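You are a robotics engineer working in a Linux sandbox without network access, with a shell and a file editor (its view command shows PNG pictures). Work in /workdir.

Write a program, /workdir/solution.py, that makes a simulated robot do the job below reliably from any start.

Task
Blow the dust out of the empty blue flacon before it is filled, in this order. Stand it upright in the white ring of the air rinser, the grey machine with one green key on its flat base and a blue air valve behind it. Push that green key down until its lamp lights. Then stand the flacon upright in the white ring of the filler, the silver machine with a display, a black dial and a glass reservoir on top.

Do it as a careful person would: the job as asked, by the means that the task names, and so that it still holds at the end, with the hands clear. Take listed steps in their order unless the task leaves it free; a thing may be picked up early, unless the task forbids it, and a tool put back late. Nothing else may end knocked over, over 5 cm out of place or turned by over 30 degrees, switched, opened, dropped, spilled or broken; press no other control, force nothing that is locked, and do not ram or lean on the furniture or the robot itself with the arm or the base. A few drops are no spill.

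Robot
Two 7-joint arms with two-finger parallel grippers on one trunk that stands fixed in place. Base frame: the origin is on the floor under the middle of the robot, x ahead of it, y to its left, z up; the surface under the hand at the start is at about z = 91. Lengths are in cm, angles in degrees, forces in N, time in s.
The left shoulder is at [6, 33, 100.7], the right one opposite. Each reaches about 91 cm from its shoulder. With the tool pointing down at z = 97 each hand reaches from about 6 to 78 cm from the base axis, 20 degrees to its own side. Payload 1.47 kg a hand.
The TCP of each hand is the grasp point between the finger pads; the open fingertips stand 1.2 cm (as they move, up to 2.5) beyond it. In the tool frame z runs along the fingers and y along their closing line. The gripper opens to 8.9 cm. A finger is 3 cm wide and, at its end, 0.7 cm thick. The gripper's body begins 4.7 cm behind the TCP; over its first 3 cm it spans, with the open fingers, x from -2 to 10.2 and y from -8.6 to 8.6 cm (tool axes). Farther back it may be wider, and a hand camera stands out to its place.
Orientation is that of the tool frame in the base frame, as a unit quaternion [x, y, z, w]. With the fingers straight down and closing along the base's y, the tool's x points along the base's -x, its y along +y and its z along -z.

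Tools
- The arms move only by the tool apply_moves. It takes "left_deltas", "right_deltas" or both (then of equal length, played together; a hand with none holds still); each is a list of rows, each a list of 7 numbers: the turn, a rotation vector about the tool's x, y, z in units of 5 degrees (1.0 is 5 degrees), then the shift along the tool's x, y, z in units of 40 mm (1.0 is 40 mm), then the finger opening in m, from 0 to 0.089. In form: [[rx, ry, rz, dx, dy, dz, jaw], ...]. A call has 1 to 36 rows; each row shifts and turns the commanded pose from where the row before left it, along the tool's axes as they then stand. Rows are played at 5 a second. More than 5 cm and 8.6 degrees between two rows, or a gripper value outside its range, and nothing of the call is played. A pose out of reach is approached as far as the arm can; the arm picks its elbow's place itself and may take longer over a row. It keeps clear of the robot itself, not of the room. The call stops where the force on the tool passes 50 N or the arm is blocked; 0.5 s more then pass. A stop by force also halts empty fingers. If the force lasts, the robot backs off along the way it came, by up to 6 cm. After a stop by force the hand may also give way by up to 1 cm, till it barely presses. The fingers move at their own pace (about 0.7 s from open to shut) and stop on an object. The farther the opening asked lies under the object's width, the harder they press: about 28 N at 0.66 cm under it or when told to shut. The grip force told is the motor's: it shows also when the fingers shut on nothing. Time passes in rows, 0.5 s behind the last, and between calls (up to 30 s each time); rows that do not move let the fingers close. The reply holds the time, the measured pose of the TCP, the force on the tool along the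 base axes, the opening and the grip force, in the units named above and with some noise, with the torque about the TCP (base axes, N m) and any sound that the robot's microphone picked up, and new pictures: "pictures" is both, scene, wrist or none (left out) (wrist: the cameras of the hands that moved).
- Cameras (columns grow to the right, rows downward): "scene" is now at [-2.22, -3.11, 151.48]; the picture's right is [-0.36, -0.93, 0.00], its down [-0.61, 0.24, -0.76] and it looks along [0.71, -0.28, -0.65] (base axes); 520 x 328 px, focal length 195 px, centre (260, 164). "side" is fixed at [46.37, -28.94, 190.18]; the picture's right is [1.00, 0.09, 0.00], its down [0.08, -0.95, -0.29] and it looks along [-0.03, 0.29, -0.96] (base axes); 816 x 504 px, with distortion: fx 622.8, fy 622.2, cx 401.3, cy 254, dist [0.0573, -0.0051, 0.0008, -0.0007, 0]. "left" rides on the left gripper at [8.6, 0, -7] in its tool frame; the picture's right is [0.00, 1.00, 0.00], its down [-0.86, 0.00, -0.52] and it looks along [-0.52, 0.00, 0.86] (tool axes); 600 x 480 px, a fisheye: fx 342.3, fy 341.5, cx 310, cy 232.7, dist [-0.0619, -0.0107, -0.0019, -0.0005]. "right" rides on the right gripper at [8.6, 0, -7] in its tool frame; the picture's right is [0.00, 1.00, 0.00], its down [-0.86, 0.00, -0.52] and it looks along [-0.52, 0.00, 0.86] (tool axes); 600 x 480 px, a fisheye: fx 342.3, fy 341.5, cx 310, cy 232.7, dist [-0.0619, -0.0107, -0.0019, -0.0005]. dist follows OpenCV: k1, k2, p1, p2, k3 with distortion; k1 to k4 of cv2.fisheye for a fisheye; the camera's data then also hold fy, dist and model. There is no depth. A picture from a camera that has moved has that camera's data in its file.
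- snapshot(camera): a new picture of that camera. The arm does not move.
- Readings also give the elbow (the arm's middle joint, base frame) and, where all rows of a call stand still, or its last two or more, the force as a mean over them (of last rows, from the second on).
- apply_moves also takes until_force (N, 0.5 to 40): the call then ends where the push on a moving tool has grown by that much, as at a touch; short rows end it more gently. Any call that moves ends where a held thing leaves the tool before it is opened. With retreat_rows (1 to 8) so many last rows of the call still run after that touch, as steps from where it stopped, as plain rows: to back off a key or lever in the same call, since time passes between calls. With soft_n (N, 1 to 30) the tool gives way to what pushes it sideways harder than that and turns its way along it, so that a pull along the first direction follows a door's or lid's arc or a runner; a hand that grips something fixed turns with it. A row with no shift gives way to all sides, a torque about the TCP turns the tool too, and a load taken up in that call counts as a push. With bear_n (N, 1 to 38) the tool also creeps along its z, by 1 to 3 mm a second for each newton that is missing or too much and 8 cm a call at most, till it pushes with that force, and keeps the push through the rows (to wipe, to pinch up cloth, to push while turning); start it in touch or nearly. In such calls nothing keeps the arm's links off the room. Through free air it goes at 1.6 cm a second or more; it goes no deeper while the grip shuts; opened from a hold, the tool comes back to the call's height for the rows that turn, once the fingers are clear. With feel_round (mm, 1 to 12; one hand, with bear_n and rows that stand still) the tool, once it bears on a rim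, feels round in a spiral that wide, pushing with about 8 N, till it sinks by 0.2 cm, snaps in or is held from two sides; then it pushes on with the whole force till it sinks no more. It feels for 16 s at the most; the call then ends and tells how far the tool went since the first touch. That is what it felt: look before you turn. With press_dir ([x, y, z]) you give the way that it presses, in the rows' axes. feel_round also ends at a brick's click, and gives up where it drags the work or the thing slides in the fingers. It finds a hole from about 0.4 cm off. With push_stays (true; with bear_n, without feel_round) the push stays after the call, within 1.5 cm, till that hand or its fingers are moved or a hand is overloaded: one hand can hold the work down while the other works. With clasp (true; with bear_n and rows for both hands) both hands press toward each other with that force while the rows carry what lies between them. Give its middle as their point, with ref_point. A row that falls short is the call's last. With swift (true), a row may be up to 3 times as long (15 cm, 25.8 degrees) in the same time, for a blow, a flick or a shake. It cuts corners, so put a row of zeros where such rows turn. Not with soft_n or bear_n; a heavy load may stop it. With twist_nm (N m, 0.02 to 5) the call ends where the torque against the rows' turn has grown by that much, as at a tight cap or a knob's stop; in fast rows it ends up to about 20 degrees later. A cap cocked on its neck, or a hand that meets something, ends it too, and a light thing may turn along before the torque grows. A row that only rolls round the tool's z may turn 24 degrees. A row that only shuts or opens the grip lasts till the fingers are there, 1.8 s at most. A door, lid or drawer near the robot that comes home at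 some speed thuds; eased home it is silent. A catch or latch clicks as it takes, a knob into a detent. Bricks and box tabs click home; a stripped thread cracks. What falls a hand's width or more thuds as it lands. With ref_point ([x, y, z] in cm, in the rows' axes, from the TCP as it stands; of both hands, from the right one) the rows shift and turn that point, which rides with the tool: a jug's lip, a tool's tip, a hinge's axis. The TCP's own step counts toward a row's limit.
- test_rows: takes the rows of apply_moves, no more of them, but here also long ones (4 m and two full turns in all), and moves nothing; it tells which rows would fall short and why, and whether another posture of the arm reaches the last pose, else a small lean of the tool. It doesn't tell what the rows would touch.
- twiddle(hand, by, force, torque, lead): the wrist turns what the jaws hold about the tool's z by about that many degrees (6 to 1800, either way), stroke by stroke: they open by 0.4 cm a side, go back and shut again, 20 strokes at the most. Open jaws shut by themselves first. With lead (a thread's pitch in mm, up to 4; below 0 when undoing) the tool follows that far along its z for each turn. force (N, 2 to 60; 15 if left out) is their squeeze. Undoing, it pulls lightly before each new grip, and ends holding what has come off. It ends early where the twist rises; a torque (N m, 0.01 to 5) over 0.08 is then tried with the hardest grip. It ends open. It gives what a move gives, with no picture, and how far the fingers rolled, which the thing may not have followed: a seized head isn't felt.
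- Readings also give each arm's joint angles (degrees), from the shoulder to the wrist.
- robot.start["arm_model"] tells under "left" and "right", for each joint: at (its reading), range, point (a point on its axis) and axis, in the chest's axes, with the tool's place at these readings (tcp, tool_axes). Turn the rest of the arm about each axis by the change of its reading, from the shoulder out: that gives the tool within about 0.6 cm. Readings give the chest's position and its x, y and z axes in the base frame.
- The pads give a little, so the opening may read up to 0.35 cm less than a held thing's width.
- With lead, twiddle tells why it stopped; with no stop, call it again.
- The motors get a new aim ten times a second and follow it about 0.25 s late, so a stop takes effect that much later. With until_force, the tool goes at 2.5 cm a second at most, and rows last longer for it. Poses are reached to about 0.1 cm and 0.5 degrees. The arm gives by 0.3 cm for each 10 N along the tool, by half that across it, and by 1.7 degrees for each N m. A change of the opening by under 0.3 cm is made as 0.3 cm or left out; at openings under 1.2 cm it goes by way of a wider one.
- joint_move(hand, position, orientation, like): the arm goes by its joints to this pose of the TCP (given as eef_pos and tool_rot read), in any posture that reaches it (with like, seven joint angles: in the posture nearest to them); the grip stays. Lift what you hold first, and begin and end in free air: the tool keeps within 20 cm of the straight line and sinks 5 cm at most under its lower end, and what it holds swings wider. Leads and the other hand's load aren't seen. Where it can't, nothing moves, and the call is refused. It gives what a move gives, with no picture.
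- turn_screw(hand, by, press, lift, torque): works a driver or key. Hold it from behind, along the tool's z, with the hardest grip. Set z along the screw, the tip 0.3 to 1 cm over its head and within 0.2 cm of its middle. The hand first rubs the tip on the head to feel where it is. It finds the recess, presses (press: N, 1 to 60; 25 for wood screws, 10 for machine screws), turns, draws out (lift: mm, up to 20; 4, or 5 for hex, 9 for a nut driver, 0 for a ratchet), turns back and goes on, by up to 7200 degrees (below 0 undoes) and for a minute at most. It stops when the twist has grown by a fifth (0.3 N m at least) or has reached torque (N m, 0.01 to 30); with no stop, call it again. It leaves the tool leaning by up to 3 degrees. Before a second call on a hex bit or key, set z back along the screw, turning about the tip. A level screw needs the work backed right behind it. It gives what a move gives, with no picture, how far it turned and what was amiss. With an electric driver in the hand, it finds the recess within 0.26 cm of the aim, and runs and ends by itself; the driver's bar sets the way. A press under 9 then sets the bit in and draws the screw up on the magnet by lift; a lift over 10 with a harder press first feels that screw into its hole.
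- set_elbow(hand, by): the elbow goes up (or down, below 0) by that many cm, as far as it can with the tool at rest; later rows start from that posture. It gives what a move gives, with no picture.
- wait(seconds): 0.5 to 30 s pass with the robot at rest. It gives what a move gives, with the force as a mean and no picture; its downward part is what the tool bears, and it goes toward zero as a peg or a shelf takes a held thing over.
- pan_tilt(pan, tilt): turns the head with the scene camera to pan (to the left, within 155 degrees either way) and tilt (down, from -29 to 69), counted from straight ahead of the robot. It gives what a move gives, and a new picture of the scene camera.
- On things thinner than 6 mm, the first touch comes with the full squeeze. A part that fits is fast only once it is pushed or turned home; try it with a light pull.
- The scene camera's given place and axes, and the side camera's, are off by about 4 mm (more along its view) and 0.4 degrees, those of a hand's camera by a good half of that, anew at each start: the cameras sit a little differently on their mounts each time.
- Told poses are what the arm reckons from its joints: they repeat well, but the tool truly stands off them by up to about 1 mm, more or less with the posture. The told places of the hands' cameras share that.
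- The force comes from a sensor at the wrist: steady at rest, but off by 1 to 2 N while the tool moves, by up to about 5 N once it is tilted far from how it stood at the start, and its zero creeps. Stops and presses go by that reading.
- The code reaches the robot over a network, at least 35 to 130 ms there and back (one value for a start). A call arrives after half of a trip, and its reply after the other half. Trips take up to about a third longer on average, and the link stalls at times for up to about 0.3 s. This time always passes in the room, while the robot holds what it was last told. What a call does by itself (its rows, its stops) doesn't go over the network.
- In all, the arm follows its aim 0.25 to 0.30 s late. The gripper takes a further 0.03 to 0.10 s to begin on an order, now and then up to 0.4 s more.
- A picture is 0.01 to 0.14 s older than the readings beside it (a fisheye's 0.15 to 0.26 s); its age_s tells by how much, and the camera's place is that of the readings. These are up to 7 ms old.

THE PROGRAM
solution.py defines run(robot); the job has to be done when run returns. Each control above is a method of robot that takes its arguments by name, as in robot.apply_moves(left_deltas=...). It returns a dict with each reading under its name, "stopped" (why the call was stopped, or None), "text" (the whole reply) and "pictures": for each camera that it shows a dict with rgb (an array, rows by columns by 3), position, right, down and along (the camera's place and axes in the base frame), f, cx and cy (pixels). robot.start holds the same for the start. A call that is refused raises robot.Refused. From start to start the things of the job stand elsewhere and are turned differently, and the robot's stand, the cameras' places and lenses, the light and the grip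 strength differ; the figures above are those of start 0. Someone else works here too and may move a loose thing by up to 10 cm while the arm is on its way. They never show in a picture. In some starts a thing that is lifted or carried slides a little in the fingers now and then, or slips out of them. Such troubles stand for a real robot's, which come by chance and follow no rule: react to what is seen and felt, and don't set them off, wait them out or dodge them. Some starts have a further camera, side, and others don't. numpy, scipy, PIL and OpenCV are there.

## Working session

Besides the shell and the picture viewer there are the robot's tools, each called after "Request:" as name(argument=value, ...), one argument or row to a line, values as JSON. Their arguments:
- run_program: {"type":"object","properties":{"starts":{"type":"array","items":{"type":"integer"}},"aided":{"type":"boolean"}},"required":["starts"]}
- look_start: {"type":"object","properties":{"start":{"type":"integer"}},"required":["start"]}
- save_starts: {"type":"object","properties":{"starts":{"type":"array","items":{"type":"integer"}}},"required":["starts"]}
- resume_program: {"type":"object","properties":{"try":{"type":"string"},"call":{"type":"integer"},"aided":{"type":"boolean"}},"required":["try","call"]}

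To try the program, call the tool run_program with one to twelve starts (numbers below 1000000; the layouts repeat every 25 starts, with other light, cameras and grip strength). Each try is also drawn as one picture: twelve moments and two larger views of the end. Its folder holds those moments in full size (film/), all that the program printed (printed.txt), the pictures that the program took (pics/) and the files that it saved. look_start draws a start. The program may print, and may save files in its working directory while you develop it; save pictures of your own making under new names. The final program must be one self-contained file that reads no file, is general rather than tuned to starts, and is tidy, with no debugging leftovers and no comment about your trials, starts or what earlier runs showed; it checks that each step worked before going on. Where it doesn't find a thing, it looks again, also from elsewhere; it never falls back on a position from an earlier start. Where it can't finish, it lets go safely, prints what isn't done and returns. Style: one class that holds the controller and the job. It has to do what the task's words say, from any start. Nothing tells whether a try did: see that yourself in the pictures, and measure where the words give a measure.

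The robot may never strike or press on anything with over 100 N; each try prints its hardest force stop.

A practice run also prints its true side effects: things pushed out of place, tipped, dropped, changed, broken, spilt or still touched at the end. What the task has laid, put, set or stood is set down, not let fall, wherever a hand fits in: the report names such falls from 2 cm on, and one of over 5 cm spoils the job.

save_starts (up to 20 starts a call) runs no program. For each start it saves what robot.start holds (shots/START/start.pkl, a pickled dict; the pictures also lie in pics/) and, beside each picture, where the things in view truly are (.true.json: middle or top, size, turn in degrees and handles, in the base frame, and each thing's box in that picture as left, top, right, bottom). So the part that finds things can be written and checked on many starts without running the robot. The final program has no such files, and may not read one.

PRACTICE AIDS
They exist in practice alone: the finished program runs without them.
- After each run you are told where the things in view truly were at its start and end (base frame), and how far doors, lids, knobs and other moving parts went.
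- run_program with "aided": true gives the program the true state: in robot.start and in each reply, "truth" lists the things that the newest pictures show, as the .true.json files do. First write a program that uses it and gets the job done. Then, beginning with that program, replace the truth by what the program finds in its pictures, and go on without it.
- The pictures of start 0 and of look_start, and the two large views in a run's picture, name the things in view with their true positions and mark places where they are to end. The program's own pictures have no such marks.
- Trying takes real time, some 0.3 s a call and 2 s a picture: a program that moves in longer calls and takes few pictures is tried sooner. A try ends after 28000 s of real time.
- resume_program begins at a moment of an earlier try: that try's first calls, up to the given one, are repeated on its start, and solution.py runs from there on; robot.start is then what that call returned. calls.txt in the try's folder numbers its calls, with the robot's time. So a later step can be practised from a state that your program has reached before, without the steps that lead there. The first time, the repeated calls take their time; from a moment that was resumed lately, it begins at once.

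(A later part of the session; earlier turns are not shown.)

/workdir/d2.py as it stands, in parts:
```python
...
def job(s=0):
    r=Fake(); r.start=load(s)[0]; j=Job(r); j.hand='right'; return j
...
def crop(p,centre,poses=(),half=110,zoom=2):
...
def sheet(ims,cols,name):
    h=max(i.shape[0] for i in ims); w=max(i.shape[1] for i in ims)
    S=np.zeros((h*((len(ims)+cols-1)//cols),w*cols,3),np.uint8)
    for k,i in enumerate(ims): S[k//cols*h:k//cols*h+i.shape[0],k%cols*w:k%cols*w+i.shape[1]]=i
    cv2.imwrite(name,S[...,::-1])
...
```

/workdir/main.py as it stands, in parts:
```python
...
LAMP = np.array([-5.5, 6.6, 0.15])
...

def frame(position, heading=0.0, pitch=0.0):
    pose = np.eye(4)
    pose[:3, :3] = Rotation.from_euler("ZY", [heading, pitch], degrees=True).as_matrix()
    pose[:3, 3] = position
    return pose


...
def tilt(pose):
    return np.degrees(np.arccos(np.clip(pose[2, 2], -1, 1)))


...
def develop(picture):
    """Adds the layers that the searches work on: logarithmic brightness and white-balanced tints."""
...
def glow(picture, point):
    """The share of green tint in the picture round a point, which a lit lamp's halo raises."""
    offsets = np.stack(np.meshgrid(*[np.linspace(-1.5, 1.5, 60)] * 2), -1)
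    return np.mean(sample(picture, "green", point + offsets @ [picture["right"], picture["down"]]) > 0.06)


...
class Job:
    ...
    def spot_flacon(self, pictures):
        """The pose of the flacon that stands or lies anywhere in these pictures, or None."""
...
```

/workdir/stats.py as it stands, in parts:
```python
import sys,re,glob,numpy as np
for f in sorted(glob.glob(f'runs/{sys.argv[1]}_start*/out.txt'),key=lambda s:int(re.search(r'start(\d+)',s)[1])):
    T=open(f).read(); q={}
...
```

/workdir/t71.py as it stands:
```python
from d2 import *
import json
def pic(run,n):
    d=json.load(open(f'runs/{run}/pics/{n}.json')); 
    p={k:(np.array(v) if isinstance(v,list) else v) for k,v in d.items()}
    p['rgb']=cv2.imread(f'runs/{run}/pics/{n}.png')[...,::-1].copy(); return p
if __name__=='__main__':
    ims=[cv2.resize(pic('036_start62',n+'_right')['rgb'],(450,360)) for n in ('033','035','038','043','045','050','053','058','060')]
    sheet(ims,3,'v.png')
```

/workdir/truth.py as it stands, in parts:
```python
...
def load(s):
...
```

Request:
run_program(
  starts=[65,66,67,68,69,70,71,72,73,87,95,97],
)

```text
start 65: the program ran to its end; ended at 149 s after 110 calls; force stops 0; side effects: none; picture: runs/039_start65/film.png
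truly, at the start (base frame, cm): flacon middle [43.0, -15.9, 94.9], turned 53.0 degrees; air rinser nest top [57.0, 28.0, 93.0], turned -90.0 degrees; blow key of the air rinser middle [51.5, 21.4, 93.4], slid to -0.0 (shut 0.0, open 0.3); filler nest top [57.0, -13.0, 93.0], turned -90.0 degrees; dose dial of the flacon filler middle [52.9, -22.8, 97.2], turned to 0.0 degrees (shut 0.0, open 120.0); power switch of the flacon filler middle [56.6, -31.0, 105.9], turned to -0.0 degrees (shut 0.0, open 50.0); air valve of the air rinser middle [70.8, 28.0, 113.5], turned to 90.0 degrees (shut 0.0, open 90.0); fill key of the flacon filler middle [53.6, -30.5, 95.8], slid to -0.0 (shut 0.0, open 0.3); polishing cloth middle [37.7, 44.2, 91.1], its own corners [[46.0, 35.4, 91.1], [46.6, 52.1, 91.2], [29.9, 52.8, 91.1], [29.3, 36.1, 91.2]], 100% lying open
truly, at the end (base frame, cm): flacon middle [57.1, -13.0, 96.9], turned 3.0 degrees; air rinser nest top [57.0, 28.0, 93.0], turned -90.0 degrees; blow key of the air rinser middle [51.5, 21.4, 93.4], slid to -0.0 (shut 0.0, open 0.3); filler nest top [57.0, -13.0, 93.0], turned -90.0 degrees; dose dial of the flacon filler middle [52.9, -22.8, 97.2], turned to 0.0 degrees (shut 0.0, open 120.0); power switch of the flacon filler middle [56.6, -31.0, 105.9], turned to -0.0 degrees (shut 0.0, open 50.0); polishing cloth middle [37.7, 44.2, 91.1], its own corners [[46.0, 35.4, 91.1], [46.6, 52.1, 91.2], [29.9, 52.8, 91.1], [29.3, 36.1, 91.2]], 100% lying open; fill key of the flacon filler middle [53.6, -30.5, 95.8], slid to -0.0 (shut 0.0, open 0.3)
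truly, parts that move: blow key of the air rinser slides from 0 (shut) to 3 (open) mm: -0 at the start, -0 to 3 on the way, -0 at the end; dose dial of the flacon filler turns from 0 (shut) to 120 (open) degrees: 0 at the start, 0 to 0 on the way, 0 at the end; power switch of the flacon filler turns from 0 (shut) to 50 (open) degrees: -0 at the start, -0 to -0 on the way, -0 at the end; air valve of the air rinser turns from 0 (shut) to 90 (open) degrees: 90 at the start, 90 to 90 on the way, 90 at the end; fill key of the flacon filler slides from 0 (shut) to 3 (open) mm: -0 at the start, -0 to -0 on the way, -0 at the end; top left bottling bench drawer slides from 0 (shut) to 475 (open) mm: 0 at the start, 0 to 0 on the way, 0 at the end; second left bottling bench drawer slides from 0 (shut) to 475 (open) mm: 0 at the start, 0 to 0 on the way, 0 at the end; pump switch of the vacuum tester turns from 0 (shut) to 50 (open) degrees: -0 at the start, -0 to -0 on the way, -0 at the end
Setback: the carry was stopped (stopped in row 7 (right hand): the held thing left the tool; the commanded pose is now the measured one).
Done: the flacon is blown out and stands in the filler's ring.

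start 66: the program ran to its end; ended at 118 s after 88 calls; force stops 0; side effects: none; picture: runs/039_start66/film.png
truly, at the start (base frame, cm): flacon middle [42.0, 14.1, 94.9], turned -169.0 degrees; air rinser nest top [57.0, 28.0, 93.0], turned -90.0 degrees; blow key of the air rinser middle [51.5, 21.4, 93.4], slid to -0.0 (shut 0.0, open 0.3); filler nest top [57.0, -13.0, 93.0], turned -90.0 degrees; spray head middle [38.0, -29.6, 99.4], turned 90.0 degrees; dose dial of the flacon filler middle [52.9, -22.8, 97.2], turned to 0.0 degrees (shut 0.0, open 120.0); power switch of the flacon filler middle [56.6, -31.0, 105.9], turned to -0.0 degrees (shut 0.0, open 50.0); flacon middle [38.0, -29.6, 94.9], turned 90.0 degrees; fill key of the flacon filler middle [53.6, -30.5, 95.8], slid to -0.0 (shut 0.0, open 0.3); polishing cloth middle [37.7, 44.3, 91.1], its own corners [[46.0, 35.4, 91.1], [46.5, 52.1, 91.2], [29.8, 52.8, 91.1], [29.3, 36.1, 91.2]], 100% lying open; air valve of the air rinser middle [70.8, 28.0, 113.5], turned to 90.0 degrees (shut 0.0, open 90.0)
truly, at the end (base frame, cm): flacon middle [57.1, -13.0, 96.9], turned -177.0 degrees; air rinser nest top [57.0, 28.0, 93.0], turned -90.0 degrees; blow key of the air rinser middle [51.5, 21.4, 93.4], slid to -0.0 (shut 0.0, open 0.3); filler nest top [57.0, -13.0, 93.0], turned -90.0 degrees; spray head middle [38.0, -29.6, 99.4], turned 90.0 degrees; dose dial of the flacon filler middle [52.9, -22.8, 97.2], turned to 0.0 degrees (shut 0.0, open 120.0); flacon middle [38.0, -29.6, 94.9], turned 90.0 degrees; power switch of the flacon filler middle [56.6, -31.0, 105.9], turned to -0.0 degrees (shut 0.0, open 50.0); polishing cloth middle [37.7, 44.3, 91.1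], its own corners [[46.0, 35.4, 91.1], [46.5, 52.1, 91.2], [29.8, 52.8, 91.1], [29.3, 36.1, 91.2]], 100% lying open; fill key of the flacon filler middle [53.6, -30.5, 95.8], slid to -0.0 (shut 0.0, open 0.3)
truly, parts that move: blow key of the air rinser slides from 0 (shut) to 3 (open) mm: -0 at the start, -0 to 3 on the way, -0 at the end; dose dial of the flacon filler turns from 0 (shut) to 120 (open) degrees: 0 at the start, 0 to 0 on the way, 0 at the end; power switch of the flacon filler turns from 0 (shut) to 50 (open) degrees: -0 at the start, -0 to -0 on the way, -0 at the end; fill key of the flacon filler slides from 0 (shut) to 3 (open) mm: -0 at the start, -0 to -0 on the way, -0 at the end; air valve of the air rinser turns from 0 (shut) to 90 (open) degrees: 90 at the start, 90 to 90 on the way, 90 at the end; top left bottling bench drawer slides from 0 (shut) to 475 (open) mm: 0 at the start, 0 to 0 on the way, 0 at the end; second left bottling bench drawer slides from 0 (shut) to 475 (open) mm: 0 at the start, 0 to 0 on the way, 0 at the end
Done: the flacon is blown out and stands in the filler's ring.

start 67: the program ran to its end; ended at 116 s after 86 calls; force stops 0; side effects: none; picture: runs/039_start67/film.png
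truly, at the start (base frame, cm): flacon middle [53.0, 6.5, 94.9], turned -93.0 degrees; air rinser nest top [67.0, 18.0, 93.0], turned -90.0 degrees; blow key of the air rinser middle [61.5, 11.4, 93.4], slid to -0.0 (shut 0.0, open 0.3); filler nest top [67.0, -23.0, 93.0], turned -90.0 degrees; spray head middle [48.0, -39.5, 99.4], turned 90.0 degrees; flacon middle [48.0, -39.5, 94.9], turned 90.0 degrees; dose dial of the flacon filler middle [62.9, -32.8, 97.2], turned to 0.0 degrees (shut 0.0, open 120.0); power switch of the flacon filler middle [66.6, -41.0, 105.9], turned to -0.0 degrees (shut 0.0, open 50.0)
truly, at the end (base frame, cm): flacon middle [67.1, -23.0, 96.9], turned -101.0 degrees; air rinser nest top [67.0, 18.0, 93.0], turned -90.0 degrees; blow key of the air rinser middle [61.5, 11.4, 93.4], slid to -0.0 (shut 0.0, open 0.3); filler nest top [67.0, -23.0, 93.0], turned -90.0 degrees; spray head middle [48.0, -39.5, 99.4], turned 90.0 degrees; polishing cloth middle [47.7, 34.2, 91.1], its own corners [[56.0, 25.4, 91.1], [56.6, 42.1, 91.2], [39.9, 42.8, 91.1], [39.3, 26.1, 91.2]], 100% lying open; flacon middle [48.0, -39.5, 94.9], turned 90.0 degrees; dose dial of the flacon filler middle [62.9, -32.8, 97.2], turned to 0.0 degrees (shut 0.0, open 120.0)
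truly, parts that move: blow key of the air rinser slides from 0 (shut) to 3 (open) mm: -0 at the start, -0 to 3 on the way, -0 at the end; dose dial of the flacon filler turns from 0 (shut) to 120 (open) degrees: 0 at the start, 0 to 0 on the way, 0 at the end; power switch of the flacon filler turns from 0 (shut) to 50 (open) degrees: -0 at the start, -0 to -0 on the way, -0 at the end; air valve of the air rinser turns from 0 (shut) to 90 (open) degrees: 90 at the start, 90 to 90 on the way, 90 at the end; top left bottling bench drawer slides from 0 (shut) to 475 (open) mm: 0 at the start, 0 to 0 on the way, 0 at the end; second left bottling bench drawer slides from 0 (shut) to 475 (open) mm: 0 at the start, 0 to 0 on the way, 0 at the end; fill key of the flacon filler slides from 0 (shut) to 3 (open) mm: -0 at the start, -0 to -0 on the way, -0 at the end
Done: the flacon is blown out and stands in the filler's ring.

start 68: the program ran to its end; ended at 146 s after 110 calls; force stops 0; side effects: none; picture: runs/039_start68/film.png
truly, at the start (base frame, cm): flacon middle [54.3, -2.0, 94.9], turned -39.0 degrees; air rinser nest top [67.0, 18.0, 93.0], turned -90.0 degrees; blow key of the air rinser middle [61.5, 11.4, 93.4], slid to -0.0 (shut 0.0, open 0.3); filler nest top [67.0, -23.0, 93.0], turned -90.0 degrees; polishing cloth middle [47.7, 34.2, 91.1], its own corners [[56.0, 25.4, 91.1], [56.6, 42.1, 91.2], [39.9, 42.8, 91.1], [39.3, 26.1, 91.2]], 100% lying open; dose dial of the flacon filler middle [62.9, -32.8, 97.2], turned to 0.0 degrees (shut 0.0, open 120.0); power switch of the flacon filler middle [66.6, -41.0, 105.9], turned to -0.0 degrees (shut 0.0, open 50.0)
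truly, at the end (base frame, cm): flacon middle [67.0, -23.0, 96.9], turned -87.0 degrees; air rinser nest top [67.0, 18.0, 93.0], turned -90.0 degrees; blow key of the air rinser middle [61.5, 11.4, 93.4], slid to -0.0 (shut 0.0, open 0.3); filler nest top [67.0, -23.0, 93.0], turned -90.0 degrees; polishing cloth middle [47.7, 34.2, 91.1], its own corners [[56.0, 25.4, 91.1], [56.6, 42.1, 91.2], [39.9, 42.8, 91.1], [39.3, 26.1, 91.2]], 100% lying open; dose dial of the flacon filler middle [62.9, -32.8, 97.2], turned to 0.0 degrees (shut 0.0, open 120.0)
truly, parts that move: blow key of the air rinser slides from 0 (shut) to 3 (open) mm: -0 at the start, -0 to 3 on the way, -0 at the end; dose dial of the flacon filler turns from 0 (shut) to 120 (open) degrees: 0 at the start, 0 to 0 on the way, 0 at the end; power switch of the flacon filler turns from 0 (shut) to 50 (open) degrees: -0 at the start, -0 to -0 on the way, -0 at the end; air valve of the air rinser turns from 0 (shut) to 90 (open) degrees: 90 at the start, 90 to 90 on the way, 90 at the end; top left bottling bench drawer slides from 0 (shut) to 475 (open) mm: 0 at the start, 0 to 0 on the way, 0 at the end; second left bottling bench drawer slides from 0 (shut) to 475 (open) mm: 0 at the start, 0 to 0 on the way, 0 at the end; fill key of the flacon filler slides from 0 (shut) to 3 (open) mm: -0 at the start, -0 to -0 on the way, -0 at the end
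Setback: the carry was stopped (stopped in row 5 (right hand): the held thing left the tool; the commanded pose is now the measured one).
Done: the flacon is blown out and stands in the filler's ring.

start 69: the program ran to its end; ended at 128 s after 88 calls; force stops 0; side effects: none; picture: runs/039_start69/film.png
truly, at the start (base frame, cm): flacon middle [39.5, -14.9, 94.9], turned -36.0 degrees; air rinser nest top [52.0, 23.0, 93.0], turned -90.0 degrees; blow key of the air rinser middle [46.5, 16.4, 93.4], slid to -0.0 (shut 0.0, open 0.3); filler nest top [52.0, -18.0, 93.0], turned -90.0 degrees; power switch of the flacon filler middle [51.6, -36.0, 105.9], turned to -0.0 degrees (shut 0.0, open 50.0); dose dial of the flacon filler middle [47.9, -27.8, 97.2], turned to 0.0 degrees (shut 0.0, open 120.0); air valve of the air rinser middle [65.8, 23.0, 113.5], turned to 90.0 degrees (shut 0.0, open 90.0); polishing cloth middle [32.7, 39.3, 91.1], its own corners [[41.0, 30.4, 91.1], [41.5, 47.1, 91.2], [24.8, 47.8, 91.1], [24.3, 31.1, 91.2]], 100% lying open; fill key of the flacon filler middle [48.6, -35.5, 95.8], slid to -0.0 (shut 0.0, open 0.3); top left bottling bench drawer middle [47.7, 18.6, 78.7], slid to 0.0 (shut 0.0, open 47.5)
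truly, at the end (base frame, cm): flacon middle [52.1, -18.1, 96.9], turned -28.0 degrees; air rinser nest top [52.0, 23.0, 93.0], turned -90.0 degrees; blow key of the air rinser middle [46.5, 16.4, 93.4], slid to -0.0 (shut 0.0, open 0.3); filler nest top [52.0, -18.0, 93.0], turned -90.0 degrees; dose dial of the flacon filler middle [47.9, -27.8, 97.2], turned to 0.0 degrees (shut 0.0, open 120.0); polishing cloth middle [32.7, 39.3, 91.1], its own corners [[41.0, 30.4, 91.1], [41.5, 47.1, 91.2], [24.8, 47.8, 91.1], [24.3, 31.1, 91.2]], 100% lying open; power switch of the flacon filler middle [51.6, -36.0, 105.9], turned to -0.0 degrees (shut 0.0, open 50.0); fill key of the flacon filler middle [48.6, -35.5, 95.8], slid to -0.0 (shut 0.0, open 0.3)
truly, parts that move: blow key of the air rinser slides from 0 (shut) to 3 (open) mm: -0 at the start, -0 to 3 on the way, -0 at the end; power switch of the flacon filler turns from 0 (shut) to 50 (open) degrees: -0 at the start, -0 to -0 on the way, -0 at the end; dose dial of the flacon filler turns from 0 (shut) to 120 (open) degrees: 0 at the start, 0 to 0 on the way, 0 at the end; air valve of the air rinser turns from 0 (shut) to 90 (open) degrees: 90 at the start, 90 to 90 on the way, 90 at the end; fill key of the flacon filler slides from 0 (shut) to 3 (open) mm: -0 at the start, -0 to -0 on the way, -0 at the end; top left bottling bench drawer slides from 0 (shut) to 475 (open) mm: 0 at the start, 0 to 0 on the way, 0 at the end; second left bottling bench drawer slides from 0 (shut) to 475 (open) mm: 0 at the start, 0 to 0 on the way, 0 at the end
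Done: the flacon is blown out and stands in the filler's ring.

start 70: the program ran to its end; ended at 122 s after 87 calls; force stops 0; side effects: none; picture: runs/039_start70/film.png
truly, at the start (base frame, cm): flacon middle [31.2, -12.2, 94.9], turned -168.0 degrees; air rinser nest top [57.0, 23.0, 93.0], turned -90.0 degrees; blow key of the air rinser middle [51.5, 16.4, 93.4], slid to -0.0 (shut 0.0, open 0.3); filler nest top [57.0, -18.0, 93.0], turned -90.0 degrees; polishing cloth middle [37.7, 39.2, 91.1], its own corners [[46.0, 30.4, 91.1], [46.6, 47.1, 91.2], [29.9, 47.8, 91.1], [29.3, 31.1, 91.2]], 100% lying open; air valve of the air rinser middle [70.8, 23.0, 113.5], turned to 90.0 degrees (shut 0.0, open 90.0); dose dial of the flacon filler middle [52.9, -27.8, 97.2], turned to 0.0 degrees (shut 0.0, open 120.0); power switch of the flacon filler middle [56.6, -36.0, 105.9], turned to -0.0 degrees (shut 0.0, open 50.0)
truly, at the end (base frame, cm): flacon middle [56.9, -17.9, 96.9], turned -146.0 degrees; air rinser nest top [57.0, 23.0, 93.0], turned -90.0 degrees; blow key of the air rinser middle [51.5, 16.4, 93.4], slid to -0.0 (shut 0.0, open 0.3); filler nest top [57.0, -18.0, 93.0], turned -90.0 degrees; dose dial of the flacon filler middle [52.9, -27.8, 97.2], turned to 0.0 degrees (shut 0.0, open 120.0); polishing cloth middle [37.7, 39.2, 91.1], its own corners [[46.0, 30.4, 91.1], [46.6, 47.1, 91.2], [29.9, 47.8, 91.1], [29.3, 31.1, 91.2]], 100% lying open; power switch of the flacon filler middle [56.6, -36.0, 105.9], turned to -0.0 degrees (shut 0.0, open 50.0); fill key of the flacon filler middle [53.6, -35.5, 95.8], slid to -0.0 (shut 0.0, open 0.3)
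truly, parts that move: blow key of the air rinser slides from 0 (shut) to 3 (open) mm: -0 at the start, -0 to 2.6 on the way, -0 at the end; air valve of the air rinser turns from 0 (shut) to 90 (open) degrees: 90 at the start, 90 to 90 on the way, 90 at the end; dose dial of the flacon filler turns from 0 (shut) to 120 (open) degrees: 0 at the start, 0 to 0 on the way, 0 at the end; power switch of the flacon filler turns from 0 (shut) to 50 (open) degrees: -0 at the start, -0 to -0 on the way, -0 at the end; fill key of the flacon filler slides from 0 (shut) to 3 (open) mm: -0 at the start, -0 to -0 on the way, -0 at the end; top left bottling bench drawer slides from 0 (shut) to 475 (open) mm: 0 at the start, 0 to 0 on the way, 0 at the end; second left bottling bench drawer slides from 0 (shut) to 475 (open) mm: 0 at the start, 0 to 0 on the way, 0 at the end
Done: the flacon is blown out and stands in the filler's ring.

start 71: the program ran to its end; ended at 136 s after 96 calls; force stops 0; side effects: none; picture: runs/039_start71/film.png
truly, at the start (base frame, cm): flacon middle [48.9, -8.8, 94.9], turned 93.0 degrees; air rinser nest top [62.0, 23.0, 93.0], turned -90.0 degrees; blow key of the air rinser middle [56.5, 16.4, 93.4], slid to -0.0 (shut 0.0, open 0.3); filler nest top [62.0, -18.0, 93.0], turned -90.0 degrees; polishing cloth middle [42.7, 39.2, 91.1], its own corners [[51.0, 30.4, 91.1], [51.6, 47.1, 91.2], [34.9, 47.8, 91.1], [34.3, 31.1, 91.2]], 100% lying open; air valve of the air rinser middle [75.8, 23.0, 113.5], turned to 90.0 degrees (shut 0.0, open 90.0)
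truly, at the end (base frame, cm): flacon middle [62.0, -17.9, 96.9], turned 139.0 degrees; air rinser nest top [62.0, 23.0, 93.0], turned -90.0 degrees; blow key of the air rinser middle [56.5, 16.4, 93.4], slid to -0.0 (shut 0.0, open 0.3); filler nest top [62.0, -18.0, 93.0], turned -90.0 degrees; polishing cloth middle [42.7, 39.2, 91.1], its own corners [[51.0, 30.4, 91.1], [51.6, 47.1, 91.2], [34.9, 47.8, 91.1], [34.3, 31.1, 91.2]], 100% lying open; dose dial of the flacon filler middle [57.9, -27.8, 97.2], turned to 0.0 degrees (shut 0.0, open 120.0); power switch of the flacon filler middle [61.6, -36.0, 105.9], turned to -0.0 degrees (shut 0.0, open 50.0); fill key of the flacon filler middle [58.6, -35.5, 95.8], slid to -0.0 (shut 0.0, open 0.3)
truly, parts that move: blow key of the air rinser slides from 0 (shut) to 3 (open) mm: -0 at the start, -0 to 3 on the way, -0 at the end; air valve of the air rinser turns from 0 (shut) to 90 (open) degrees: 90 at the start, 90 to 90 on the way, 90 at the end; dose dial of the flacon filler turns from 0 (shut) to 120 (open) degrees: 0 at the start, 0 to 0 on the way, 0 at the end; power switch of the flacon filler turns from 0 (shut) to 50 (open) degrees: -0 at the start, -0 to -0 on the way, -0 at the end; fill key of the flacon filler slides from 0 (shut) to 3 (open) mm: -0 at the start, -0 to -0 on the way, -0 at the end; top left bottling bench drawer slides from 0 (shut) to 475 (open) mm: 0 at the start, 0 to 0 on the way, 0 at the end; second left bottling bench drawer slides from 0 (shut) to 475 (open) mm: 0 at the start, 0 to 0 on the way, 0 at the end
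Setback: the flacon is not where it was.
Done: the flacon is blown out and stands in the filler's ring.

start 72: the program ran to its end; ended at 118 s after 86 calls; force stops 0; side effects: none; picture: runs/039_start72/film.png
truly, at the start (base frame, cm): flacon middle [52.5, -4.5, 94.9], turned -32.0 degrees; air rinser nest top [67.0, 18.0, 93.0], turned -90.0 degrees; blow key of the air rinser middle [61.5, 11.4, 93.4], slid to -0.0 (shut 0.0, open 0.3); filler nest top [67.0, -23.0, 93.0], turned -90.0 degrees; polishing cloth middle [47.7, 34.3, 91.1], its own corners [[56.0, 25.4, 91.1], [56.5, 42.1, 91.2], [39.8, 42.8, 91.1], [39.3, 26.1, 91.2]], 100% lying open
truly, at the end (base frame, cm): flacon middle [66.9, -23.1, 96.9], turned -21.0 degrees; air rinser nest top [67.0, 18.0, 93.0], turned -90.0 degrees; blow key of the air rinser middle [61.5, 11.4, 93.4], slid to -0.0 (shut 0.0, open 0.3); filler nest top [67.0, -23.0, 93.0], turned -90.0 degrees; polishing cloth middle [47.7, 34.3, 91.1], its own corners [[56.0, 25.4, 91.1], [56.5, 42.1, 91.2], [39.8, 42.8, 91.1], [39.3, 26.1, 91.2]], 100% lying open; dose dial of the flacon filler middle [62.9, -32.8, 97.2], turned to 0.0 degrees (shut 0.0, open 120.0)
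truly, parts that move: blow key of the air rinser slides from 0 (shut) to 3 (open) mm: -0 at the start, -0 to 3 on the way, -0 at the end; dose dial of the flacon filler turns from 0 (shut) to 120 (open) degrees: 0 at the start, 0 to 0 on the way, 0 at the end; air valve of the air rinser turns from 0 (shut) to 90 (open) degrees: 90 at the start, 90 to 90 on the way, 90 at the end; top left bottling bench drawer slides from 0 (shut) to 475 (open) mm: 0 at the start, 0 to 0 on the way, 0 at the end; second left bottling bench drawer slides from 0 (shut) to 475 (open) mm: 0 at the start, 0 to 0 on the way, 0 at the end; fill key of the flacon filler slides from 0 (shut) to 3 (open) mm: -0 at the start, -0 to -0 on the way, -0 at the end; power switch of the flacon filler turns from 0 (shut) to 50 (open) degrees: -0 at the start, -0 to -0 on the way, -0 at the end
Done: the flacon is blown out and stands in the filler's ring.

start 73: the program ran to its end; ended at 124 s after 86 calls; force stops 0; side effects: none; picture: runs/039_start73/film.png
truly, at the start (base frame, cm): flacon middle [55.6, 8.0, 94.9], turned -8.0 degrees; air rinser nest top [77.0, 18.0, 93.0], turned -90.0 degrees; blow key of the air rinser middle [71.5, 11.4, 93.4], slid to -0.0 (shut 0.0, open 0.3); filler nest top [77.0, -23.0, 93.0], turned -90.0 degrees; polishing cloth middle [57.7, 34.2, 91.1], its own corners [[66.0, 25.4, 91.1], [66.6, 42.1, 91.2], [49.9, 42.8, 91.1], [49.3, 26.1, 91.2]], 100% lying open
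truly, at the end (base frame, cm): flacon middle [76.8, -23.0, 96.9], turned -5.0 degrees; air rinser nest top [77.0, 18.0, 93.0], turned -90.0 degrees; blow key of the air rinser middle [71.5, 11.4, 93.4], slid to -0.0 (shut 0.0, open 0.3); filler nest top [77.0, -23.0, 93.0], turned -90.0 degrees
truly, parts that move: blow key of the air rinser slides from 0 (shut) to 3 (open) mm: -0 at the start, -0 to 3 on the way, -0 at the end; air valve of the air rinser turns from 0 (shut) to 90 (open) degrees: 90 at the start, 90 to 90 on the way, 90 at the end; top left bottling bench drawer slides from 0 (shut) to 475 (open) mm: 0 at the start, 0 to 0 on the way, 0 at the end; second left bottling bench drawer slides from 0 (shut) to 475 (open) mm: 0 at the start, 0 to 0 on the way, 0 at the end; dose dial of the flacon filler turns from 0 (shut) to 120 (open) degrees: 0 at the start, 0 to 0 on the way, 0 at the end; power switch of the flacon filler turns from 0 (shut) to 50 (open) degrees: -0 at the start, -0 to -0 on the way, -0 at the end; fill key of the flacon filler slides from 0 (shut) to 3 (open) mm: -0 at the start, -0 to -0 on the way, -0 at the end
Done: the flacon is blown out and stands in the filler's ring.

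start 87: the program ran to its end; ended at 127 s after 87 calls; force stops 0; side effects: none; picture: runs/039_start87/film.png
truly, at the start (base frame, cm): flacon middle [34.1, -36.5, 94.9], turned -145.0 degrees; air rinser nest top [52.0, 18.0, 93.0], turned -90.0 degrees; blow key of the air rinser middle [46.5, 11.4, 93.4], slid to -0.0 (shut 0.0, open 0.3); filler nest top [52.0, -23.0, 93.0], turned -90.0 degrees; dose dial of the flacon filler middle [47.9, -32.8, 97.2], turned to 0.0 degrees (shut 0.0, open 120.0); power switch of the flacon filler middle [51.6, -41.0, 105.9], turned to -0.0 degrees (shut 0.0, open 50.0); fill key of the flacon filler middle [48.6, -40.5, 95.8], slid to -0.0 (shut 0.0, open 0.3); air valve of the air rinser middle [65.8, 18.0, 113.5], turned to 90.0 degrees (shut 0.0, open 90.0); polishing cloth middle [32.7, 34.3, 91.1], its own corners [[41.0, 25.4, 91.1], [41.5, 42.1, 91.2], [24.8, 42.8, 91.1], [24.3, 26.1, 91.2]], 100% lying open
truly, at the end (base frame, cm): flacon middle [52.1, -23.0, 96.9], turned -110.0 degrees; air rinser nest top [52.0, 18.0, 93.0], turned -90.0 degrees; blow key of the air rinser middle [46.5, 11.4, 93.4], slid to -0.0 (shut 0.0, open 0.3); filler nest top [52.0, -23.0, 93.0], turned -90.0 degrees; polishing cloth middle [32.7, 34.3, 91.1], its own corners [[41.0, 25.4, 91.1], [41.5, 42.1, 91.2], [24.8, 42.8, 91.1], [24.3, 26.1, 91.2]], 100% lying open; dose dial of the flacon filler middle [47.9, -32.8, 97.2], turned to 0.0 degrees (shut 0.0, open 120.0); power switch of the flacon filler middle [51.6, -41.0, 105.9], turned to -0.0 degrees (shut 0.0, open 50.0); fill key of the flacon filler middle [48.6, -40.5, 95.8], slid to -0.0 (shut 0.0, open 0.3); air valve of the air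 rinser middle [65.8, 18.0, 113.5], turned to 90.0 degrees (shut 0.0, open 90.0)
truly, parts that move: blow key of the air rinser slides from 0 (shut) to 3 (open) mm: -0 at the start, -0 to 3 on the way, -0 at the end; dose dial of the flacon filler turns from 0 (shut) to 120 (open) degrees: 0 at the start, 0 to 0 on the way, 0 at the end; power switch of the flacon filler turns from 0 (shut) to 50 (open) degrees: -0 at the start, -0 to -0 on the way, -0 at the end; fill key of the flacon filler slides from 0 (shut) to 3 (open) mm: -0 at the start, -0 to -0 on the way, -0 at the end; air valve of the air rinser turns from 0 (shut) to 90 (open) degrees: 90 at the start, 90 to 90 on the way, 90 at the end; top left bottling bench drawer slides from 0 (shut) to 475 (open) mm: 0 at the start, 0 to 0 on the way, 0 at the end; second left bottling bench drawer slides from 0 (shut) to 475 (open) mm: 0 at the start, 0 to 0 on the way, 0 at the end; pump switch of the vacuum tester turns from 0 (shut) to 50 (open) degrees: -0 at the start, -0 to -0 on the way, -0 at the end
Done: the flacon is blown out and stands in the filler's ring.

start 95: the program ran to its end; ended at 136 s after 97 calls; force stops 0; side effects: none; picture: runs/039_start95/film.png
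truly, at the start (base frame, cm): flacon middle [31.2, -12.2, 94.9], turned -168.0 degrees; air rinser nest top [57.0, 23.0, 93.0], turned -90.0 degrees; blow key of the air rinser middle [51.5, 16.4, 93.4], slid to -0.0 (shut 0.0, open 0.3); filler nest top [57.0, -18.0, 93.0], turned -90.0 degrees; air valve of the air rinser middle [70.8, 23.0, 113.5], turned to 90.0 degrees (shut 0.0, open 90.0); polishing cloth middle [37.7, 39.2, 91.1], its own corners [[46.0, 30.4, 91.1], [46.6, 47.1, 91.2], [29.9, 47.8, 91.1], [29.3, 31.1, 91.2]], 100% lying open; dose dial of the flacon filler middle [52.9, -27.8, 97.2], turned to 0.0 degrees (shut 0.0, open 120.0); power switch of the flacon filler middle [56.6, -36.0, 105.9], turned to -0.0 degrees (shut 0.0, open 50.0)
truly, at the end (base frame, cm): flacon middle [57.1, -18.0, 96.9], turned -132.0 degrees; air rinser nest top [57.0, 23.0, 93.0], turned -90.0 degrees; blow key of the air rinser middle [51.5, 16.4, 93.4], slid to -0.0 (shut 0.0, open 0.3); filler nest top [57.0, -18.0, 93.0], turned -90.0 degrees; dose dial of the flacon filler middle [52.9, -27.8, 97.2], turned to 0.0 degrees (shut 0.0, open 120.0); polishing cloth middle [37.7, 39.2, 91.1], its own corners [[46.0, 30.4, 91.1], [46.6, 47.1, 91.2], [29.9, 47.8, 91.1], [29.3, 31.1, 91.2]], 100% lying open; power switch of the flacon filler middle [56.6, -36.0, 105.9], turned to -0.0 degrees (shut 0.0, open 50.0); fill key of the flacon filler middle [53.6, -35.5, 95.8], slid to -0.0 (shut 0.0, open 0.3)
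truly, parts that move: blow key of the air rinser slides from 0 (shut) to 3 (open) mm: -0 at the start, -0 to 3 on the way, -0 at the end; air valve of the air rinser turns from 0 (shut) to 90 (open) degrees: 90 at the start, 90 to 90 on the way, 90 at the end; dose dial of the flacon filler turns from 0 (shut) to 120 (open) degrees: 0 at the start, 0 to 0 on the way, 0 at the end; power switch of the flacon filler turns from 0 (shut) to 50 (open) degrees: -0 at the start, -0 to -0 on the way, -0 at the end; fill key of the flacon filler slides from 0 (shut) to 3 (open) mm: -0 at the start, -0 to -0 on the way, -0 at the end; top left bottling bench drawer slides from 0 (shut) to 475 (open) mm: 0 at the start, 0 to 0 on the way, 0 at the end; second left bottling bench drawer slides from 0 (shut) to 475 (open) mm: 0 at the start, 0 to 0 on the way, 0 at the end
Setback: the flacon is not where it was.
Done: the flacon is blown out and stands in the filler's ring.

start 97: the program ran to its end; ended at 122 s after 86 calls; force stops 0; side effects: none; picture: runs/039_start97/film.png
truly, at the start (base frame, cm): flacon middle [52.5, -4.5, 94.9], turned -32.0 degrees; air rinser nest top [67.0, 18.0, 93.0], turned -90.0 degrees; blow key of the air rinser middle [61.5, 11.4, 93.4], slid to -0.0 (shut 0.0, open 0.3); filler nest top [67.0, -23.0, 93.0], turned -90.0 degrees; dose dial of the flacon filler middle [62.9, -32.8, 97.2], turned to 0.0 degrees (shut 0.0, open 120.0); spray head middle [48.0, -48.4, 99.4], turned 90.0 degrees; power switch of the flacon filler middle [66.6, -41.0, 105.9], turned to -0.0 degrees (shut 0.0, open 50.0)
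truly, at the end (base frame, cm): flacon middle [67.1, -22.9, 96.9], turned -17.0 degrees; air rinser nest top [67.0, 18.0, 93.0], turned -90.0 degrees; blow key of the air rinser middle [61.5, 11.4, 93.4], slid to -0.0 (shut 0.0, open 0.3); filler nest top [67.0, -23.0, 93.0], turned -90.0 degrees; polishing cloth middle [47.7, 34.3, 91.1], its own corners [[56.0, 25.4, 91.1], [56.5, 42.1, 91.2], [39.8, 42.8, 91.1], [39.3, 26.1, 91.2]], 100% lying open; dose dial of the flacon filler middle [62.9, -32.8, 97.2], turned to 0.0 degrees (shut 0.0, open 120.0)
truly, parts that move: blow key of the air rinser slides from 0 (shut) to 3 (open) mm: -0 at the start, -0 to 2.6 on the way, -0 at the end; dose dial of the flacon filler turns from 0 (shut) to 120 (open) degrees: 0 at the start, 0 to 0 on the way, 0 at the end; power switch of the flacon filler turns from 0 (shut) to 50 (open) degrees: -0 at the start, -0 to -0 on the way, -0 at the end; air valve of the air rinser turns from 0 (shut) to 90 (open) degrees: 90 at the start, 90 to 90 on the way, 90 at the end; top left bottling bench drawer slides from 0 (shut) to 475 (open) mm: 0 at the start, 0 to 0 on the way, 0 at the end; second left bottling bench drawer slides from 0 (shut) to 475 (open) mm: 0 at the start, 0 to 0 on the way, 0 at the end; fill key of the flacon filler slides from 0 (shut) to 3 (open) mm: -0 at the start, -0 to -0 on the way, -0 at the end
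Done: the flacon is blown out and stands in the filler's ring.
```

```bash
cd /workdir; cmp main.py solution.py && cmp solution.py runs/039_start97/solution.py && echo "solution.py is the version tried"; cat > t76.py <<'EOF'
from t71 import *
import glob,os,sys
ims=[]
for run in sorted(glob.glob(f'runs/{sys.argv[1]}_start*')):
    s=int(run.split('start')[1]); T=load(s%25)[1]
    R=np.array(T['air rinser nest']['top']); F=np.array(T['filler nest']['top'])
    P=[pic(run[5:],os.path.basename(f)[:-4]) for f in sorted(glob.glob(run+'/pics/*_right.png'))[1:]]
    near=[p for p in P if np.linalg.norm(p['position']-R-[-5.5,-6.6,0])<17]
    lit=max(near,key=lambda p:glow(develop(p),R+LAMP))
    a=crop(lit,R+[-2.5,3,2],half=170,zoom=1); b=crop(P[-1],F+[0,0,4],half=110,zoom=1)
    im=np.hstack([cv2.resize(x[::-1,::-1],(240,240)) for x in (a,b)]).copy()
    cv2.putText(im,str(s),(5,22),0,.8,(255,0,0),2); ims.append(im)
sheet(ims,3,'v.png')
EOF
python t76.py 039
```

```text
solution.py is the version tried
```

View /workdir/v.png

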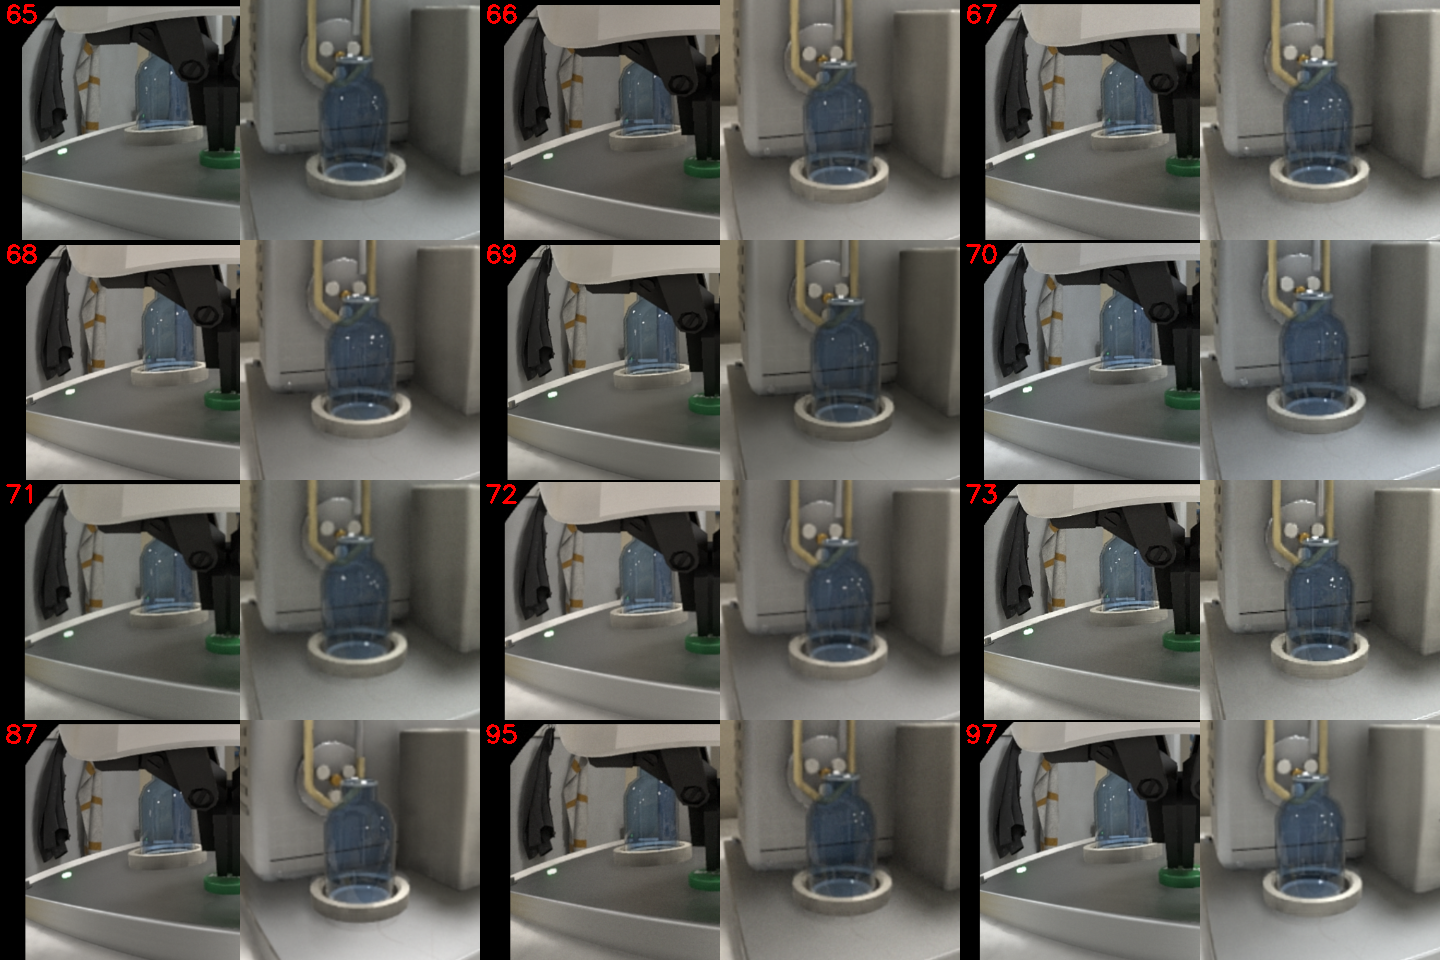

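Request:
run_program(
  starts=[49],
  aided=true,
)

```text
start 49: the program ran to its end; ended at 140 s after 98 calls; force stops 0; side effects: none; picture: runs/040_start49/film.png
truly, at the start (base frame, cm): flacon middle [66.6, -8.3, 94.9], turned 77.0 degrees; air rinser nest top [62.0, 18.0, 93.0], turned -90.0 degrees; blow key of the air rinser middle [56.5, 11.4, 93.4], slid to -0.0 (shut 0.0, open 0.3); filler nest top [62.0, -23.0, 93.0], turned -90.0 degrees; polishing cloth middle [42.7, 34.3, 91.1], its own corners [[51.0, 25.4, 91.1], [51.5, 42.1, 91.2], [34.8, 42.8, 91.1], [34.3, 26.1, 91.2]], 100% lying open; pump switch of the vacuum tester middle [47.5, -68.5, 94.2], turned to -0.0 degrees (shut 0.0, open 50.0); power switch of the flacon filler middle [61.6, -41.0, 105.9], turned to -0.0 degrees (shut 0.0, open 50.0); spray head middle [59.5, -54.0, 99.4], turned 90.0 degrees; air valve of the air rinser middle [75.8, 18.0, 113.5], turned to 90.0 degrees (shut 0.0, open 90.0); fill key of the flacon filler middle [58.6, -40.5, 95.8], slid to -0.0 (shut 0.0, open 0.3); flacon middle [59.5, -54.0, 94.9], turned 90.0 degrees
truly, at the end (base frame, cm): flacon middle [62.1, -22.9, 96.9], turned 59.0 degrees; air rinser nest top [62.0, 18.0, 93.0], turned -90.0 degrees; blow key of the air rinser middle [56.5, 11.4, 93.4], slid to -0.0 (shut 0.0, open 0.3); filler nest top [62.0, -23.0, 93.0], turned -90.0 degrees; polishing cloth middle [42.7, 34.3, 91.1], its own corners [[51.0, 25.4, 91.1], [51.5, 42.1, 91.2], [34.8, 42.8, 91.1], [34.3, 26.1, 91.2]], 100% lying open; dose dial of the flacon filler middle [57.9, -32.8, 97.2], turned to 0.0 degrees (shut 0.0, open 120.0); power switch of the flacon filler middle [61.6,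 -41.0, 105.9], turned to -0.0 degrees (shut 0.0, open 50.0)
truly, parts that move: blow key of the air rinser slides from 0 (shut) to 3 (open) mm: -0 at the start, -0 to 3 on the way, -0 at the end; pump switch of the vacuum tester turns from 0 (shut) to 50 (open) degrees: -0 at the start, -0 to -0 on the way, -0 at the end; power switch of the flacon filler turns from 0 (shut) to 50 (open) degrees: -0 at the start, -0 to -0 on the way, -0 at the end; air valve of the air rinser turns from 0 (shut) to 90 (open) degrees: 90 at the start, 90 to 90 on the way, 90 at the end; fill key of the flacon filler slides from 0 (shut) to 3 (open) mm: -0 at the start, -0 to -0 on the way, -0 at the end; dose dial of the flacon filler turns from 0 (shut) to 120 (open) degrees: 0 at the start, 0 to 0 on the way, 0 at the end; top left bottling bench drawer slides from 0 (shut) to 475 (open) mm: 0 at the start, 0 to 0 on the way, 0 at the end; second left bottling bench drawer slides from 0 (shut) to 475 (open) mm: 0 at the start, 0 to 0 on the way, 0 at the end
Setback: the flacon is not where it was.
Done: the flacon is blown out and stands in the filler's ring.
```

Request:
resume_program(
  try="035_start62",
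  call=24,
  aided=true,
)

```text
start 62: the program ran to its end; ended at 236 s after 107 calls; force stops 0; side effects: none; picture: runs/041_start62/film.png
truly, at the start (base frame, cm): flacon middle [34.1, -36.5, 94.9], turned -145.0 degrees; air rinser nest top [52.0, 18.0, 93.0], turned -90.0 degrees; blow key of the air rinser middle [46.5, 11.4, 93.4], slid to -0.0 (shut 0.0, open 0.3); filler nest top [52.0, -23.0, 93.0], turned -90.0 degrees; air valve of the air rinser middle [65.8, 18.0, 113.5], turned to 90.0 degrees (shut 0.0, open 90.0); polishing cloth middle [32.7, 34.3, 91.1], its own corners [[41.0, 25.4, 91.1], [41.5, 42.1, 91.2], [24.8, 42.8, 91.1], [24.3, 26.1, 91.2]], 100% lying open; dose dial of the flacon filler middle [47.9, -32.8, 97.2], turned to 0.0 degrees (shut 0.0, open 120.0); power switch of the flacon filler middle [51.6, -41.0, 105.9], turned to -0.0 degrees (shut 0.0, open 50.0); top left bottling bench drawer middle [47.7, 13.6, 78.7], slid to 0.0 (shut 0.0, open 47.5)
truly, at the end (base frame, cm): flacon middle [52.0, -23.0, 96.9], turned -7.0 degrees; air rinser nest top [52.0, 18.0, 93.0], turned -90.0 degrees; blow key of the air rinser middle [46.5, 11.4, 93.4], slid to -0.0 (shut 0.0, open 0.3); filler nest top [52.0, -23.0, 93.0], turned -90.0 degrees; polishing cloth middle [32.7, 34.3, 91.1], its own corners [[41.0, 25.4, 91.1], [41.5, 42.1, 91.2], [24.8, 42.8, 91.1], [24.3, 26.1, 91.2]], 100% lying open; dose dial of the flacon filler middle [47.9, -32.8, 97.2], turned to 0.0 degrees (shut 0.0, open 120.0); power switch of the flacon filler middle [51.6, -41.0, 105.9], turned to -0.0 degrees (shut 0.0, open 50.0); fill key of the flacon filler middle [48.6, -40.5, 95.8], slid to -0.0 (shut 0.0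, open 0.3); air valve of the air rinser middle [65.8, 18.0, 113.5], turned to 90.0 degrees (shut 0.0, open 90.0)
truly, parts that move: blow key of the air rinser slides from 0 (shut) to 3 (open) mm: -0 at the start, -0 to 3 on the way, -0 at the end; air valve of the air rinser turns from 0 (shut) to 90 (open) degrees: 90 at the start, 90 to 90 on the way, 90 at the end; dose dial of the flacon filler turns from 0 (shut) to 120 (open) degrees: 0 at the start, 0 to 0 on the way, 0 at the end; power switch of the flacon filler turns from 0 (shut) to 50 (open) degrees: -0 at the start, -0 to -0 on the way, -0 at the end; top left bottling bench drawer slides from 0 (shut) to 475 (open) mm: 0 at the start, 0 to 0 on the way, 0 at the end; fill key of the flacon filler slides from 0 (shut) to 3 (open) mm: -0 at the start, -0 to -0 on the way, -0 at the end; second left bottling bench drawer slides from 0 (shut) to 475 (open) mm: 0 at the start, 0 to 0 on the way, 0 at the end
Done: the flacon is blown out and stands in the filler's ring.
```

```bash
cd /workdir; cat > t77.py <<'EOF'
from t71 import *
import glob,os,sys
run=sys.argv[1]; a,b=int(sys.argv[2]),int(sys.argv[3]); s=int(run.split('start')[1])%25
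j=job(s); T=load(s)[1]; j.machines={'rinser':frame(T['air rinser nest']['top']),'filler':frame(T['filler nest']['top'])}
ims=[]
for f in sorted(glob.glob(f'runs/{run}/pics/*_right.png'))[a:b]:
    n=os.path.basename(f)[:-4]; p=develop(pic(run,n)); r=j.spot_flacon([p])
    print(n,p['position'],None if r is None else (r[:3,3].round(1),round(tilt(r)))); ims.append(cv2.resize(p['rgb'][::-1,::-1],(300,240)))
sheet(ims,4,'v.png')
EOF
python t77.py 040_start49 1 13
```

```text
008_right [ 23.23  -9.02 124.2 ] (array([66.7, -8.4, 91.1]), 0)
011_right [ 45.34  17.85 102.47] (array([66.8, -8.3, 91.1]), 1)
013_right [ 52.28   3.72 103.36] (array([66.6, -8.2, 91.3]), 1)
016_right [ 55.44   1.01 100.36] (array([67.7, -2.9, 91.2]), 2)
021_right [ 23.14  -9.1  124.12] (array([67.9, -3.1, 91. ]), 0)
023_right [ 50.09   3.32 103.39] (array([67.8, -3. , 91.2]), 2)
026_right [ 54.15   1.93 100.39] (array([67.7, -2.9, 91.2]), 2)
028_right [54.89  1.66 97.9 ] (array([67.6, -2.8, 91.2]), 1)
030_right [55.73  1.42 95.39] (array([68.1, -3.2, 91.5]), 5)
033_right [56.45  1.21 93.42] None
035_right [56.44  1.21 93.43] None
036_right [56.44  1.21 93.43] None
```

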